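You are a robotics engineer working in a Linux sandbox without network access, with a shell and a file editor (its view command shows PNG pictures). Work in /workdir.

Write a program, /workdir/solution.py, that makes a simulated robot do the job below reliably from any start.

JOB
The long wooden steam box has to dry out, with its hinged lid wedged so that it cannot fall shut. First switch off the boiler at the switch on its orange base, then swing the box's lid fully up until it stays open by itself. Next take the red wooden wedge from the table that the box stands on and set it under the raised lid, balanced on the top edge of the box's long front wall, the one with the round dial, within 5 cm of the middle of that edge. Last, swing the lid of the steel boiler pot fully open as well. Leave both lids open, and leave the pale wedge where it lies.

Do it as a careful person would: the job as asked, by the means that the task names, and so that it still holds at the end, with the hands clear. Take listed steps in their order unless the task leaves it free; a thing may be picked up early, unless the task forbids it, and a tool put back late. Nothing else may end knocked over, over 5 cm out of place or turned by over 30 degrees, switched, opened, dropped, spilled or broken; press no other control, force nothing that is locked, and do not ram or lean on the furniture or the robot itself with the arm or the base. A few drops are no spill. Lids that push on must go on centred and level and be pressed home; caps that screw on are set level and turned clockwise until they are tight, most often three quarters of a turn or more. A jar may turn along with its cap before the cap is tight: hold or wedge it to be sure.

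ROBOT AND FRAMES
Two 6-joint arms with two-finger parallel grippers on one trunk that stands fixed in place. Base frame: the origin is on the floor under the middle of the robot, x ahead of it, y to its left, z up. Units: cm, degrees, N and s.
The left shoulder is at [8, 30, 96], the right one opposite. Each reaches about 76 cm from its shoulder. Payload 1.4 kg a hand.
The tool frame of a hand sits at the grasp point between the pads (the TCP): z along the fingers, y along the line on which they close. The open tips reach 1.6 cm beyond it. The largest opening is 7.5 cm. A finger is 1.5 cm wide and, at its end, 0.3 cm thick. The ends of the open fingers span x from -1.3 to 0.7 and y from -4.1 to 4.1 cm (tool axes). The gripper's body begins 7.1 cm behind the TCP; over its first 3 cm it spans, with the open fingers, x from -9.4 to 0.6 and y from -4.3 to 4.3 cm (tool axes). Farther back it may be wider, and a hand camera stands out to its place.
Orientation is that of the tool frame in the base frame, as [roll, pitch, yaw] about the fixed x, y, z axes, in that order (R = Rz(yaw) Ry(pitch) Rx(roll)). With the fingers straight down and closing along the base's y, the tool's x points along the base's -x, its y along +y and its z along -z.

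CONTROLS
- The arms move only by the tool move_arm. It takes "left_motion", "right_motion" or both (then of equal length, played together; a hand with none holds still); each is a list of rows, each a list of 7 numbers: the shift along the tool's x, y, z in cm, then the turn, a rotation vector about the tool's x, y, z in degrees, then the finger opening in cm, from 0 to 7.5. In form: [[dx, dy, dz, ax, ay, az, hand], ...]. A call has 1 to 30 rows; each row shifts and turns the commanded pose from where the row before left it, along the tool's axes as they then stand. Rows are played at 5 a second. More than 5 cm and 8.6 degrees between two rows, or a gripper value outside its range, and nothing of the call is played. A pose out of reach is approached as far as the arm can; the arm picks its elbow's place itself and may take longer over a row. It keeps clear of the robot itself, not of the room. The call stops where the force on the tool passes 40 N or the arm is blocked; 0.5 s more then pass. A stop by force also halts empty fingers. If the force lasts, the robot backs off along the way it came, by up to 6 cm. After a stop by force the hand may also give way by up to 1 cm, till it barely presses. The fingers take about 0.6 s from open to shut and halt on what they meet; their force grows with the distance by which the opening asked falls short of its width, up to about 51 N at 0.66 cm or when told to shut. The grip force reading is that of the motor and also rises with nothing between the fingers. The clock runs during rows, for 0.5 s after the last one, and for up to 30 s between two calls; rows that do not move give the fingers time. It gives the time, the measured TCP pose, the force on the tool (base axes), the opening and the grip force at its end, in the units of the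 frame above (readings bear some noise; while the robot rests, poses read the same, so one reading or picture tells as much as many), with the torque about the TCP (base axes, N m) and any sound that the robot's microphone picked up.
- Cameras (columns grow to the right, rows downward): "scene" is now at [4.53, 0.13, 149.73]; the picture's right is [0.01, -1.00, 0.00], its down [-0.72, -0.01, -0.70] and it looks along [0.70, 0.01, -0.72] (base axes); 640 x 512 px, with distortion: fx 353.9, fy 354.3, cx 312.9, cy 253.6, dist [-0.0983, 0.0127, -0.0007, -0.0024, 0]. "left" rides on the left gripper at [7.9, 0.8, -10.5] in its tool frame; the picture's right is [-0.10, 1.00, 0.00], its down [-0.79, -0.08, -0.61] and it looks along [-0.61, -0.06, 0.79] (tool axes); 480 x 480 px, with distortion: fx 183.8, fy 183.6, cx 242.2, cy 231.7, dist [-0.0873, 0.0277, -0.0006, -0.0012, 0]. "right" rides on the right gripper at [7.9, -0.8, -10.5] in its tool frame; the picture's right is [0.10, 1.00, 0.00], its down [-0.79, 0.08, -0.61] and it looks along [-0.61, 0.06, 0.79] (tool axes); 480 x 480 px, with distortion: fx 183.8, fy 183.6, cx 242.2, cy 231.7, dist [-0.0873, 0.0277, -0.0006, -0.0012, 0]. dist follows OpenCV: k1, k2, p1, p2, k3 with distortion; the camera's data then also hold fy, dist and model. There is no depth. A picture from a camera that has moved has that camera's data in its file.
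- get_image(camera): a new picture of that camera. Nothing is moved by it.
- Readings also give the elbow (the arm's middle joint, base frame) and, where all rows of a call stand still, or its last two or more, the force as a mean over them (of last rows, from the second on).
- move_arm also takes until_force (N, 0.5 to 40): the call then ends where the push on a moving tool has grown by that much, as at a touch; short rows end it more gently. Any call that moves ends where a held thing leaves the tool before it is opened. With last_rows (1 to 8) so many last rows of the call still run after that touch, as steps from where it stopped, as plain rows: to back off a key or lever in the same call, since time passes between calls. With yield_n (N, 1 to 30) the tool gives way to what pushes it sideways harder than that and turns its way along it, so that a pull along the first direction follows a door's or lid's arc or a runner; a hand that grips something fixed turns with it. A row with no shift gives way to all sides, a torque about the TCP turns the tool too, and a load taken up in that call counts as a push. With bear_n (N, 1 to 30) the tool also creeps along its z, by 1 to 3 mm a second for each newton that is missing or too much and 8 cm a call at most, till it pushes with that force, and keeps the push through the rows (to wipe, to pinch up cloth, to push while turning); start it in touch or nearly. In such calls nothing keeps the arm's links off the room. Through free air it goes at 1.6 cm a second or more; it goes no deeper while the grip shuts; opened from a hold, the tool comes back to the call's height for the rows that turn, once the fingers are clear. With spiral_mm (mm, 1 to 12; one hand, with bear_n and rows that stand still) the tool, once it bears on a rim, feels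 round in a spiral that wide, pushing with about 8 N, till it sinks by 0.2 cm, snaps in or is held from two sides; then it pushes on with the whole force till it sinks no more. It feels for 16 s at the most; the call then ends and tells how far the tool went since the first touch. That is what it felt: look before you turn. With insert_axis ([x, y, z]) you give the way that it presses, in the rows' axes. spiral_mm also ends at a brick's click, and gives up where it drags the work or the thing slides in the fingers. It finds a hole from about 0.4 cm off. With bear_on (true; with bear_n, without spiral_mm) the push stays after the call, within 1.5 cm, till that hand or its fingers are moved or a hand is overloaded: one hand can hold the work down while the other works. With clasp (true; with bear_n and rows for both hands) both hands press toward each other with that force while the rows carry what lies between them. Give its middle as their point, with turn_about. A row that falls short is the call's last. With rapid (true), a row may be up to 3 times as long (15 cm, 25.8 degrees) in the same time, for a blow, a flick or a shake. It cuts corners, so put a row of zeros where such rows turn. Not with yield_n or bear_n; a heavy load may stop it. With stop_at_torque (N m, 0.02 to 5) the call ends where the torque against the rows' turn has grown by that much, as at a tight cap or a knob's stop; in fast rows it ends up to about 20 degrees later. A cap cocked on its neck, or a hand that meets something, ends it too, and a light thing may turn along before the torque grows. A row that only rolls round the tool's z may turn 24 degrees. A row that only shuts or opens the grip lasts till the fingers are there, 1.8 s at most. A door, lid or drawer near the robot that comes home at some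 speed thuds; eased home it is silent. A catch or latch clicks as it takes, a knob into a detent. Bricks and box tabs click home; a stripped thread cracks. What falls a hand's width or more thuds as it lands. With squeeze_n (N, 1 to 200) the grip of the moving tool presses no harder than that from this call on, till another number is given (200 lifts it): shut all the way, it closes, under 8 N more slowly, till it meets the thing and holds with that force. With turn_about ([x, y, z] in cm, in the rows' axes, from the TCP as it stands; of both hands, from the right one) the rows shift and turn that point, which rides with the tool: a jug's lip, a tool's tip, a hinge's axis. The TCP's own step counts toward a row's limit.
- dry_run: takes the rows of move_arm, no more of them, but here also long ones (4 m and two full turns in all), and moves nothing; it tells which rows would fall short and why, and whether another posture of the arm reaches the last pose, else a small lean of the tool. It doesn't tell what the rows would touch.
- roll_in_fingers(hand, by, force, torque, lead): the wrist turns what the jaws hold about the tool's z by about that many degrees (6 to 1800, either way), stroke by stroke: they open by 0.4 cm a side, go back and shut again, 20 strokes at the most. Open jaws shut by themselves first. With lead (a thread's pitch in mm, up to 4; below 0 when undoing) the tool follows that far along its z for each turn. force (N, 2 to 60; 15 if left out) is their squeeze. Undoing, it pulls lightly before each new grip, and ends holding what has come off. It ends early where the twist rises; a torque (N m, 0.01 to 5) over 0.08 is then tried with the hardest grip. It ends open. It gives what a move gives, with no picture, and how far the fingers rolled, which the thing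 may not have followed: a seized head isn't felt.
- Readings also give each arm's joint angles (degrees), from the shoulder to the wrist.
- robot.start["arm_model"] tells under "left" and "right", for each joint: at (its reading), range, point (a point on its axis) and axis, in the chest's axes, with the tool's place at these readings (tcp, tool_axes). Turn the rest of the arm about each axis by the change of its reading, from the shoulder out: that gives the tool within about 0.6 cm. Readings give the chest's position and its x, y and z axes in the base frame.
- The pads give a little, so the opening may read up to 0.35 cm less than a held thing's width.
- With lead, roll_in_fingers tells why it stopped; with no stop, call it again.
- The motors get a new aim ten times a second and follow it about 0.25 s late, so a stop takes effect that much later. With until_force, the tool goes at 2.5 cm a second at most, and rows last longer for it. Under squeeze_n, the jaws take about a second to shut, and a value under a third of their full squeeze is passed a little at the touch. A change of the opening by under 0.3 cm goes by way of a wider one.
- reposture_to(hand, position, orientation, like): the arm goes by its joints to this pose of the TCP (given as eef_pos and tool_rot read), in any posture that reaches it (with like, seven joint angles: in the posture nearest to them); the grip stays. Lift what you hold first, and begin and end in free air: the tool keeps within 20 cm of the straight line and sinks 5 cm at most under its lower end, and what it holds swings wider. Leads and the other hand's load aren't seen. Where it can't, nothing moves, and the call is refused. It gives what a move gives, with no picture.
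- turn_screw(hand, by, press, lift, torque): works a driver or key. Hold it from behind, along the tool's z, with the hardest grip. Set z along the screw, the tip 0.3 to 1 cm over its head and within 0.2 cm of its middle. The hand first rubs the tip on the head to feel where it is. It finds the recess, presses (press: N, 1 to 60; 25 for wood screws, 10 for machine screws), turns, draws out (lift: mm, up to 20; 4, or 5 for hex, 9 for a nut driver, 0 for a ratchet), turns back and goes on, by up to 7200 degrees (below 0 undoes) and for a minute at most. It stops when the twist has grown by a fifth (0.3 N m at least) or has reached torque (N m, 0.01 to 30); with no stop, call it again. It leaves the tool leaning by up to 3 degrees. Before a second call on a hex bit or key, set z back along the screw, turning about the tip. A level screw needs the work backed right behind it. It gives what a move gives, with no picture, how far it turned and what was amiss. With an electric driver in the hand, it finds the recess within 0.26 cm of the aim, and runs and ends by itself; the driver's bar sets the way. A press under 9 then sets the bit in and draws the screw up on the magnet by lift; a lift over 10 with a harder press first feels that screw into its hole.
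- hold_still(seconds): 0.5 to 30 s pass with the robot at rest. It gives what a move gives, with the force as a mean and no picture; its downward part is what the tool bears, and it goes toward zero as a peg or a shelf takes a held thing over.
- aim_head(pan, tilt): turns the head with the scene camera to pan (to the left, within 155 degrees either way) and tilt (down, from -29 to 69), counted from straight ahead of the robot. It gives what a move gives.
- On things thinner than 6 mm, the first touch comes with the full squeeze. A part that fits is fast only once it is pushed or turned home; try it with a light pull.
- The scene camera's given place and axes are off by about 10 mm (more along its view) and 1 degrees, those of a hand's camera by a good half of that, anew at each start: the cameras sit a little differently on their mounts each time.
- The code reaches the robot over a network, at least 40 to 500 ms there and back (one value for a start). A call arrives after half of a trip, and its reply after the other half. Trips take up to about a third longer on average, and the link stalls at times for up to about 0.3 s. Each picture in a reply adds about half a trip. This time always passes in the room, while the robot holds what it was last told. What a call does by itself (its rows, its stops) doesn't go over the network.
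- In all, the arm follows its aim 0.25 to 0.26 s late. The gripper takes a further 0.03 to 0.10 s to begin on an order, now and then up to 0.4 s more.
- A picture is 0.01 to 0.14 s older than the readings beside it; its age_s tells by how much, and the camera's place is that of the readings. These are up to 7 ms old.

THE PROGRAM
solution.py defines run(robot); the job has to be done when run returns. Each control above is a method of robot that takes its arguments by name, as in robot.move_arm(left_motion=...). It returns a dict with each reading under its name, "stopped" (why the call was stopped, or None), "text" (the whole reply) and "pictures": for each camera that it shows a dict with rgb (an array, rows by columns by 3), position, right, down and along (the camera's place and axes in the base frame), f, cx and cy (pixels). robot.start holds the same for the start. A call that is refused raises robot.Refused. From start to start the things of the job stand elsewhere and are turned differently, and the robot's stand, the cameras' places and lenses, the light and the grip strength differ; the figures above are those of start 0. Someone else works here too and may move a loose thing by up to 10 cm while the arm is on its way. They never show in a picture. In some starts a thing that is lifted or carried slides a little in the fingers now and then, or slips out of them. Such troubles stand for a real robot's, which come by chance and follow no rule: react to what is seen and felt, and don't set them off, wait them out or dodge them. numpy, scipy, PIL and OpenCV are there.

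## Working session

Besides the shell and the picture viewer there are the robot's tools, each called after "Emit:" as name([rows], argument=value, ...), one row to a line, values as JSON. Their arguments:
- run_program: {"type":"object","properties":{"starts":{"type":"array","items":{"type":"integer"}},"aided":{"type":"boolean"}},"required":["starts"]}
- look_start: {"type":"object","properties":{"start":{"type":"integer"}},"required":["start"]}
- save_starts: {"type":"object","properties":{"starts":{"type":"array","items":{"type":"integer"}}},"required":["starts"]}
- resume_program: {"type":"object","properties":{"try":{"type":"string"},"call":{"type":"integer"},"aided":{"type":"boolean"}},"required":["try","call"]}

Start 0 reads:
time_s: 0.0
left_eef_pos: [39.49, 30.09, 88.95]
left_tool_rot: [-179.6, -0.4, 180.0]
left_ft_force: [0.5, 0.1, 0.5]
left_moment: [-0.02, 0.01, 0.01]
left_gripper_width: 7.49
left_gripper_force: 0.1
left_joint angles: [-0.3, 26.4, 0.0, 92.7, 61.3, 89.6, -0.3]
left_elbow: [19.76, 30.18, 119.48]
right_eef_pos: [39.64, -30.01, 88.41]
right_tool_rot: [179.6, -0.2, -179.9]
right_ft_force: [-0.1, 0.5, 0.3]
right_moment: [0.0, 0.01, 0.02]
right_gripper_width: 7.53
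right_gripper_force: 0.1
right_joint angles: [-0.2, 26.8, 0.0, 93.3, 60.1, 89.6, -0.2]
right_elbow: [20.01, -29.63, 119.74]
chest position: [0.02, 0.01, 96.0]
chest axes: [[1.0, 0.0, 0.0], [0.0, 1.0, 0.0], [0.0, 0.0, 1.0]]
head pan, tilt: [0.8, 45.7]
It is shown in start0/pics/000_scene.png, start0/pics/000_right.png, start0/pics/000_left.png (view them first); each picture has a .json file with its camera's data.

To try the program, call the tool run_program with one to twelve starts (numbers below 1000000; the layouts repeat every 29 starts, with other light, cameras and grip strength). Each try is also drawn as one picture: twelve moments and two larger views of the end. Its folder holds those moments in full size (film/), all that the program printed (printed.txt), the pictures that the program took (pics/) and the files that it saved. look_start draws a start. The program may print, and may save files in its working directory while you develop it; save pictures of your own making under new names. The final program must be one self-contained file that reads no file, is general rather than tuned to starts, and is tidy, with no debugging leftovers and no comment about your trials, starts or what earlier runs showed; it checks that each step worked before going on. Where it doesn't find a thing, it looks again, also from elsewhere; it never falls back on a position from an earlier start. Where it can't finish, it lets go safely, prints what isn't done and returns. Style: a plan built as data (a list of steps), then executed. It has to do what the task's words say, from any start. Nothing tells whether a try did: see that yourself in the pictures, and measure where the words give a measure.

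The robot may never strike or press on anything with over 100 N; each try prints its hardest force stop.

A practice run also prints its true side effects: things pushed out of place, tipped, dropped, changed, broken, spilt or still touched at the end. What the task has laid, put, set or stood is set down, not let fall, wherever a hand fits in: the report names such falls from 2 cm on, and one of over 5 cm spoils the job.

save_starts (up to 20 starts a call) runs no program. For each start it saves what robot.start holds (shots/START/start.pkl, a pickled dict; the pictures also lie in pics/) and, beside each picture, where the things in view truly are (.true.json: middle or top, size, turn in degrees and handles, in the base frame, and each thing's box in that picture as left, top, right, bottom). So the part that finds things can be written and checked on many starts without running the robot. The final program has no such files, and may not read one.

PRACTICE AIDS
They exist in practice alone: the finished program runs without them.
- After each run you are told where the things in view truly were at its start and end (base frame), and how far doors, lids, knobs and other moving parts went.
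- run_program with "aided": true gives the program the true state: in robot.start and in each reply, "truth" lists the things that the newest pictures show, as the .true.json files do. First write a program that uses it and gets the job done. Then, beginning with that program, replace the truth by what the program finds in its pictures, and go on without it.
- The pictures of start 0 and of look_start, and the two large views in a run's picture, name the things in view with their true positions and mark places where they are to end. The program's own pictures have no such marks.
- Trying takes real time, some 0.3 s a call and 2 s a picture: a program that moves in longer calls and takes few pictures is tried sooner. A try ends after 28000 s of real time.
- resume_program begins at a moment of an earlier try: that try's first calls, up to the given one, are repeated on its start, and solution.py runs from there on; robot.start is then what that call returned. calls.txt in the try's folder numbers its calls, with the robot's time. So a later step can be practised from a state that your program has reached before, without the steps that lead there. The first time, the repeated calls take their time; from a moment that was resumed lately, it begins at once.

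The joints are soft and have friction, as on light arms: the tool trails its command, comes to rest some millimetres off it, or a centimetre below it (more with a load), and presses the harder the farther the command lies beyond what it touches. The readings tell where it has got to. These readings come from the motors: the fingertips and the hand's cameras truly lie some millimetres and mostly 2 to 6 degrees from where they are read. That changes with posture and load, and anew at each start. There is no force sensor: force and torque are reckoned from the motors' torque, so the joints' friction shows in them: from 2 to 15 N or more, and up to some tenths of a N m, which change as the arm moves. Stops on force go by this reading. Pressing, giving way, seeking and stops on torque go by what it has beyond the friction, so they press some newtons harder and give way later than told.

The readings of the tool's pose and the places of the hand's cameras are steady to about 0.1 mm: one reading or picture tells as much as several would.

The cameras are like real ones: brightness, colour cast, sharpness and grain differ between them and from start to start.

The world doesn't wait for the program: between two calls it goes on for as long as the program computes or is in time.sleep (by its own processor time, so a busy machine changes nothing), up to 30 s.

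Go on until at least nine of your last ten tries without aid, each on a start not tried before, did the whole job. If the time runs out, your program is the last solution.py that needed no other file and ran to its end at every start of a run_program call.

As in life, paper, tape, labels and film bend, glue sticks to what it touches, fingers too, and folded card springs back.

```bash
cd /workdir; ls -laR . | head -60; cat start0/pics/*.json; nproc; free -g; python3 -c "import cv2, numpy, scipy; print(cv2.__version__, numpy.__version__, scipy.__version__)"; pip list 2>/dev/null | head -80
```

```text
.:
total 16
drwxr-xr-x  4 agent agent 4096 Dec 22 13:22 .
drwxr-xr-x 22 root  root  4096 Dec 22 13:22 ..
drwxr-xr-x  2 agent agent 4096 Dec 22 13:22 pics
drwxr-xr-x  3 agent agent 4096 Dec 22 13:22 start0

./pics:
total 8
drwxr-xr-x 2 agent agent 4096 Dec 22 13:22 .
drwxr-xr-x 4 agent agent 4096 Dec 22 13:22 ..

./start0:
total 12
drwxr-xr-x 3 agent agent 4096 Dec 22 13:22 .
drwxr-xr-x 4 agent agent 4096 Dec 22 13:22 ..
drwxr-xr-x 2 agent agent 4096 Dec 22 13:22 pics

./start0/pics:
total 1084
drwxr-xr-x 2 agent agent   4096 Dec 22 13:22 .
drwxr-xr-x 3 agent agent   4096 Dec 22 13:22 ..
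-rw-r--r-- 1 agent agent    277 Jan  1  1970 000_left.json
-rw-r--r-- 1 agent agent 304358 Jan  1  1970 000_left.png
-rw-r--r-- 1 agent agent    275 Jan  1  1970 000_right.json
-rw-r--r-- 1 agent agent 327722 Jan  1  1970 000_right.png
-rw-r--r-- 1 agent agent    274 Jan  1  1970 000_scene.json
-rw-r--r-- 1 agent agent 448708 Jan  1  1970 000_scene.png
{"position": [31.66, 30.96, 99.48], "right": [0.0963, 0.9953, -0.0084], "down": [0.7918, -0.0715, 0.6066], "along": [0.6032, -0.0651, -0.7949], "f": 183.8, "cx": 242.2, "cy": 231.7, "fy": 183.6, "dist": [-0.0873, 0.0277, -0.0006, -0.0012, 0], "model": "radial", "age_s": 0.117}{"position": [31.7, -30.79, 98.94], "right": [-0.0992, 0.9951, 0.0062], "down": [0.7894, 0.0749, 0.6094], "along": [0.6059, 0.0653, -0.7928], "f": 183.8, "cx": 242.2, "cy": 231.7, "fy": 183.6, "dist": [-0.0873, 0.0277, -0.0006, -0.0012, 0], "model": "radial", "age_s": 0.111}{"position": [4.53, 0.13, 149.73], "right": [0.0141, -0.9999, 0.0], "down": [-0.7153, -0.0101, -0.6987], "along": [0.6987, 0.0098, -0.7154], "f": 353.9, "cx": 312.9, "cy": 253.6, "fy": 354.3, "dist": [-0.0983, 0.0127, -0.0007, -0.0024, 0], "model": "radial", "age_s": 0.108}2
               total        used        free      shared  buff/cache   available
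Mem:               3           0           3           0           0           3
Swap:              0           0           0
4.12.0 2.3.5 1.16.1
```

View /workdir/start0/pics/000_scene.png

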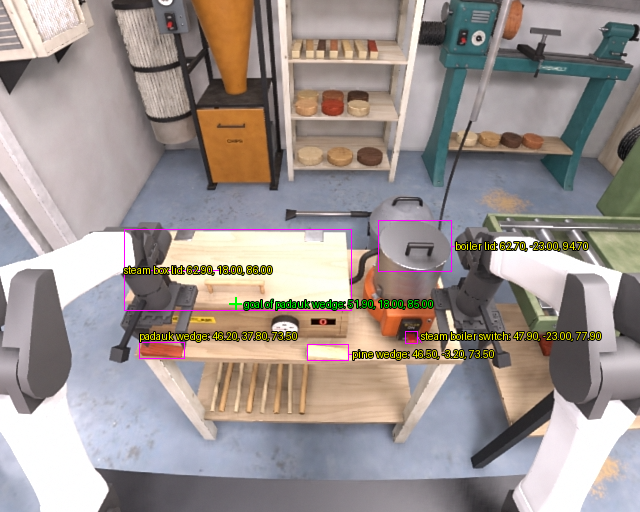

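View /workdir/start0/pics/000_right.png

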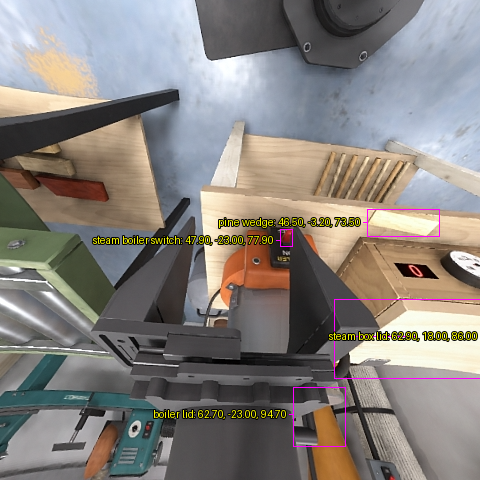

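View /workdir/start0/pics/000_left.png

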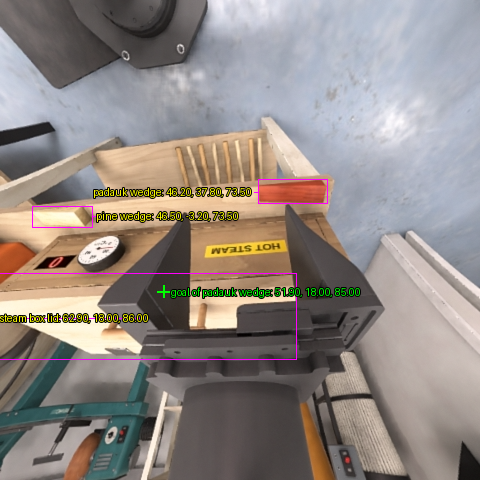

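Emit:
save_starts(starts=[0,1,2,3,4,5,6,7,8,9,10,11,12,13,14,15,16,17,18,19])

```text
shots/0: start.pkl, pics/000_scene.true.json, pics/000_right.true.json, pics/000_left.true.json
shots/1: start.pkl, pics/000_scene.true.json, pics/000_right.true.json, pics/000_left.true.json
shots/2: start.pkl, pics/000_scene.true.json, pics/000_right.true.json, pics/000_left.true.json
shots/3: start.pkl, pics/000_scene.true.json, pics/000_right.true.json, pics/000_left.true.json
shots/4: start.pkl, pics/000_scene.true.json, pics/000_right.true.json, pics/000_left.true.json
shots/5: start.pkl, pics/000_scene.true.json, pics/000_right.true.json, pics/000_left.true.json
shots/6: start.pkl, pics/000_scene.true.json, pics/000_right.true.json, pics/000_left.true.json
shots/7: start.pkl, pics/000_scene.true.json, pics/000_right.true.json, pics/000_left.true.json
shots/8: start.pkl, pics/000_scene.true.json, pics/000_right.true.json, pics/000_left.true.json
shots/9: start.pkl, pics/000_scene.true.json, pics/000_right.true.json, pics/000_left.true.json
shots/10: start.pkl, pics/000_scene.true.json, pics/000_right.true.json, pics/000_left.true.json
shots/11: start.pkl, pics/000_scene.true.json, pics/000_right.true.json, pics/000_left.true.json
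shots/12: start.pkl, pics/000_scene.true.json, pics/000_right.true.json, pics/000_left.true.json
shots/13: start.pkl, pics/000_scene.true.json, pics/000_right.true.json, pics/000_left.true.json
shots/14: start.pkl, pics/000_scene.true.json, pics/000_right.true.json, pics/000_left.true.json
shots/15: start.pkl, pics/000_scene.true.json, pics/000_right.true.json, pics/000_left.true.json
shots/16: start.pkl, pics/000_scene.true.json, pics/000_right.true.json, pics/000_left.true.json
shots/17: start.pkl, pics/000_scene.true.json, pics/000_right.true.json, pics/000_left.true.json
shots/18: start.pkl, pics/000_scene.true.json, pics/000_right.true.json, pics/000_left.true.json
shots/19: start.pkl, pics/000_scene.true.json, pics/000_right.true.json, pics/000_left.true.json
```

Emit:
save_starts(starts=[20,21,22,23,24,25,26,27,28])

```text
shots/20: start.pkl, pics/000_scene.true.json, pics/000_right.true.json, pics/000_left.true.json
shots/21: start.pkl, pics/000_scene.true.json, pics/000_right.true.json, pics/000_left.true.json
shots/22: start.pkl, pics/000_scene.true.json, pics/000_right.true.json, pics/000_left.true.json
shots/23: start.pkl, pics/000_scene.true.json, pics/000_right.true.json, pics/000_left.true.json
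shots/24: start.pkl, pics/000_scene.true.json, pics/000_right.true.json, pics/000_left.true.json
shots/25: start.pkl, pics/000_scene.true.json, pics/000_right.true.json, pics/000_left.true.json
shots/26: start.pkl, pics/000_scene.true.json, pics/000_right.true.json, pics/000_left.true.json
shots/27: start.pkl, pics/000_scene.true.json, pics/000_right.true.json, pics/000_left.true.json
shots/28: start.pkl, pics/000_scene.true.json, pics/000_right.true.json, pics/000_left.true.json
```

```bash
cd /workdir; ls -R shots/0; cat shots/0/pics/000_scene.true.json; echo; cat shots/1/pics/000_scene.true.json; echo; python3 -c "
import pickle,pprint
d=pickle.load(open('shots/0/start.pkl','rb'))
for k,v in d.items():
    if k=='pictures':
        for c,p in v.items():
            print(c,{a:(b if a!='rgb' else b.shape) for a,b in p.items()})
    else:
        print(k,':',v)
"
```

```text
shots/0:
pics
start.pkl

shots/0/pics:
000_left.json
000_left.png
000_left.true.json
000_right.json
000_right.png
000_right.true.json
000_scene.json
000_scene.png
000_scene.true.json
{"time_s": 0.0, "things": [{"name": "steam boiler switch", "centre": [47.9, -23.0, 77.9], "handles": [[47.1, -23.0, 78.3]], "moves": "turns", "axis": [0.0, 1.0, 0.0], "pivot": [49.7, -23.0, 77.2], "now": 50.0, "shut_open": [0.0, 50.0], "box": [405, 331, 417, 343]}, {"name": "steam box lid", "centre": [62.9, 18.0, 86.0], "handles": [[54.0, 18.0, 90.5]], "moves": "turns", "axis": [0.0, 1.0, 0.0], "pivot": [75.3, 5.0, 86.9], "now": -0.0, "shut_open": [0.0, 105.0], "box": [124, 229, 351, 310]}, {"name": "padauk wedge", "centre": [46.2, 37.8, 73.5], "size": [3.0, 10.0, 2.2], "yaw": 0.0, "tilt": 0, "foot_top_z": [72.4, 74.6], "box": [139, 342, 184, 358]}, {"name": "boiler lid", "centre": [62.7, -23.0, 94.7], "handles": [[59.0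, -23.0, 97.8]], "moves": "turns", "axis": [0.0, 1.0, 0.0], "pivot": [71.5, -23.0, 94.5], "now": -0.0, "shut_open": [0.0, 110.0], "box": [378, 220, 451, 271]}, {"name": "pine wedge", "centre": [46.5, -3.2, 73.5], "size": [3.0, 10.0, 2.2], "yaw": 0.0, "tilt": 0, "foot_top_z": [72.4, 74.6], "box": [307, 344, 348, 360]}]}
{"time_s": 0.0, "things": [{"name": "steam boiler switch", "centre": [42.9, -33.0, 77.9], "handles": [[42.1, -33.0, 78.3]], "moves": "turns", "axis": [0.0, 1.0, 0.0], "pivot": [44.7, -33.0, 77.2], "now": 50.0, "shut_open": [0.0, 50.0], "box": [438, 310, 454, 324]}, {"name": "steam box lid", "centre": [57.9, 8.0, 86.0], "handles": [[49.0, 8.0, 90.5]], "moves": "turns", "axis": [0.0, 1.0, 0.0], "pivot": [70.3, -5.0, 86.9], "now": -0.0, "shut_open": [0.0, 105.0], "box": [108, 205, 378, 322]}, {"name": "padauk wedge", "centre": [41.2, 29.9, 73.5], "size": [3.0, 10.0, 2.2], "yaw": 0.0, "tilt": 0, "foot_top_z": [72.4, 74.6], "box": [120, 360, 174, 381]}, {"name": "boiler lid", "centre": [57.7, -33.0, 94.7], "handles": [[54.0, -33.0, 97.8]], "moves": "turns", "axis": [0.0, 1.0, 0.0], "pivot": [66.5, -33.0, 94.5], "now": -0.0, "shut_open": [0.0, 110.0], "box": [400, 183, 456, 240]}, {"name": "pine wedge", "centre": [41.5, -11.1, 73.5], "size": [3.0, 10.0, 2.2], "yaw": 0.0, "tilt": 0, "foot_top_z": [72.4, 74.6], "box": [319, 339, 368, 357]}]}
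stopped : None
text : time_s: 0.0
left_eef_pos: [39.49, 30.09, 88.95]
left_tool_rot: [-179.6, -0.4, 180.0]
left_ft_force: [0.5, 0.1, 0.5]
left_moment: [-0.02, 0.01, 0.01]
left_gripper_width: 7.49
left_gripper_force: 0.1
left_joint angles: [-0.3, 26.4, 0.0, 92.7, 61.3, 89.6, -0.3]
left_elbow: [19.76, 30.18, 119.48]
right_eef_pos: [39.64, -30.01, 88.41]
right_tool_rot: [179.6, -0.2, -179.9]
right_ft_force: [-0.1, 0.5, 0.3]
right_moment: [0.0, 0.01, 0.02]
right_gripper_width: 7.53
right_gripper_force: 0.1
right_joint angles: [-0.2, 26.8, 0.0, 93.3, 60.1, 89.6, -0.2]
right_elbow: [20.01, -29.63, 119.74]
chest position: [0.02, 0.01, 96.0]
chest axes: [[1.0, 0.0, 0.0], [0.0, 1.0, 0.0], [0.0, 0.0, 1.0]]
head pan, tilt: [0.8, 45.7]
time_s : 0.0
left_eef_pos : [39.49, 30.09, 88.95]
left_tool_rot : [-179.6, -0.4, 180.0]
left_ft_force : [0.5, 0.1, 0.5]
left_moment : [-0.02, 0.01, 0.01]
left_gripper_width : 7.49
left_gripper_force : 0.1
left_joint angles : [-0.3, 26.4, 0.0, 92.7, 61.3, 89.6, -0.3]
left_elbow : [19.76, 30.18, 119.48]
right_eef_pos : [39.64, -30.01, 88.41]
right_tool_rot : [179.6, -0.2, -179.9]
right_ft_force : [-0.1, 0.5, 0.3]
right_moment : [0.0, 0.01, 0.02]
right_gripper_width : 7.53
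right_gripper_force : 0.1
right_joint angles : [-0.2, 26.8, 0.0, 93.3, 60.1, 89.6, -0.2]
right_elbow : [20.01, -29.63, 119.74]
chest position : [0.02, 0.01, 96.0]
chest axes : [[1.0, 0.0, 0.0], [0.0, 1.0, 0.0], [0.0, 0.0, 1.0]]
head pan, tilt : [0.8, 45.7]
scene {'position': array([4.5300e+00, 1.3000e-01, 1.4973e+02]), 'right': array([ 0.0141, -0.9999,  0.    ]), 'down': array([-0.7153, -0.0101, -0.6987]), 'along': array([ 0.6987,  0.0098, -0.7154]), 'f': 353.9, 'cx': 312.9, 'cy': 253.6, 'fy': 354.3, 'dist': array([-0.0983,  0.0127, -0.0007, -0.0024,  0.    ]), 'model': 'radial', 'age_s': 0.108, 'rgb': (512, 640, 3)}
right {'position': array([ 31.7 , -30.79,  98.94]), 'right': array([-0.0992,  0.9951,  0.0062]), 'down': array([0.7894, 0.0749, 0.6094]), 'along': array([ 0.6059,  0.0653, -0.7928]), 'f': 183.8, 'cx': 242.2, 'cy': 231.7, 'fy': 183.6, 'dist': array([-0.0873,  0.0277, -0.0006, -0.0012,  0.    ]), 'model': 'radial', 'age_s': 0.111, 'rgb': (480, 480, 3)}
left {'position': array([31.66, 30.96, 99.48]), 'right': array([ 0.0963,  0.9953, -0.0084]), 'down': array([ 0.7918, -0.0715,  0.6066]), 'along': array([ 0.6032, -0.0651, -0.7949]), 'f': 183.8, 'cx': 242.2, 'cy': 231.7, 'fy': 183.6, 'dist': array([-0.0873,  0.0277, -0.0006, -0.0012,  0.    ]), 'model': 'radial', 'age_s': 0.117, 'rgb': (480, 480, 3)}
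arm_model : {'left': {'at': [-0.31, 26.43, 0.0, 92.72, 61.27, 89.6, -0.26], 'range': [[-148.0, 173.0], [-88.0, 118.0], [0.0, 0.0], [2.0, 175.0], [-88.0, 88.0], [2.0, 178.0], [-118.0, 118.0]], 'point': [[6.0, 30.0, -4.09], [8.0, 30.01, 0.0], [8.0, 30.01, 0.0], [19.75, 30.07, 23.64], [44.07, 30.2, 16.95], [47.97, 30.23, 9.52], [43.99, 30.18, 6.02]], 'axis': [[0.0, 0.0, -1.0], [-0.0054, 1.0, 0.0], [0.0, 0.0, 0.0], [-0.0054, 1.0, 0.0], [-0.0054, 1.0, 0.0], [1.0, 0.0054, -0.0074], [0.0074, 0.007, 0.9999]], 'slides': [False, False, False, False, False, False, False], 'tcp': [39.49, 30.09, -7.05], 'tool_axes': [[-1.0, -0.0008, 0.0074], [-0.0009, 1.0, -0.007], [-0.0074, -0.007, -0.9999]]}, 'right': {'at': [-0.17, 26.84, 0.0, 93.31, 60.07, 89.64, -0.24], 'range': [[-148.0, 173.0], [-88.0, 118.0], [0.0, 0.0], [2.0, 175.0], [-88.0, 88.0], [2.0, 178.0], [-118.0, 118.0]], 'point': [[6.0, -30.0, -4.09], [8.0, -30.0, 0.0], [8.0, -30.0, 0.0], [19.92, -30.04, 23.56], [44.12, -30.11, 16.44], [48.04, -30.12, 9.02], [44.08, -30.09, 5.51]], 'axis': [[0.0, 0.0, 1.0], [0.003, 1.0, 0.0], [0.0, 0.0, 0.0], [0.003, 1.0, 0.0], [0.003, 1.0, 0.0], [-1.0, 0.003, 0.0039], [-0.0038, 0.0063, -1.0]], 'slides': [False, False, False, False, False, False, False], 'tcp': [39.63, -30.01, -7.57], 'tool_axes': [[-1.0, -0.0013, 0.0038], [-0.0013, 1.0, 0.0063], [-0.0038, 0.0063, -1.0]]}}
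```

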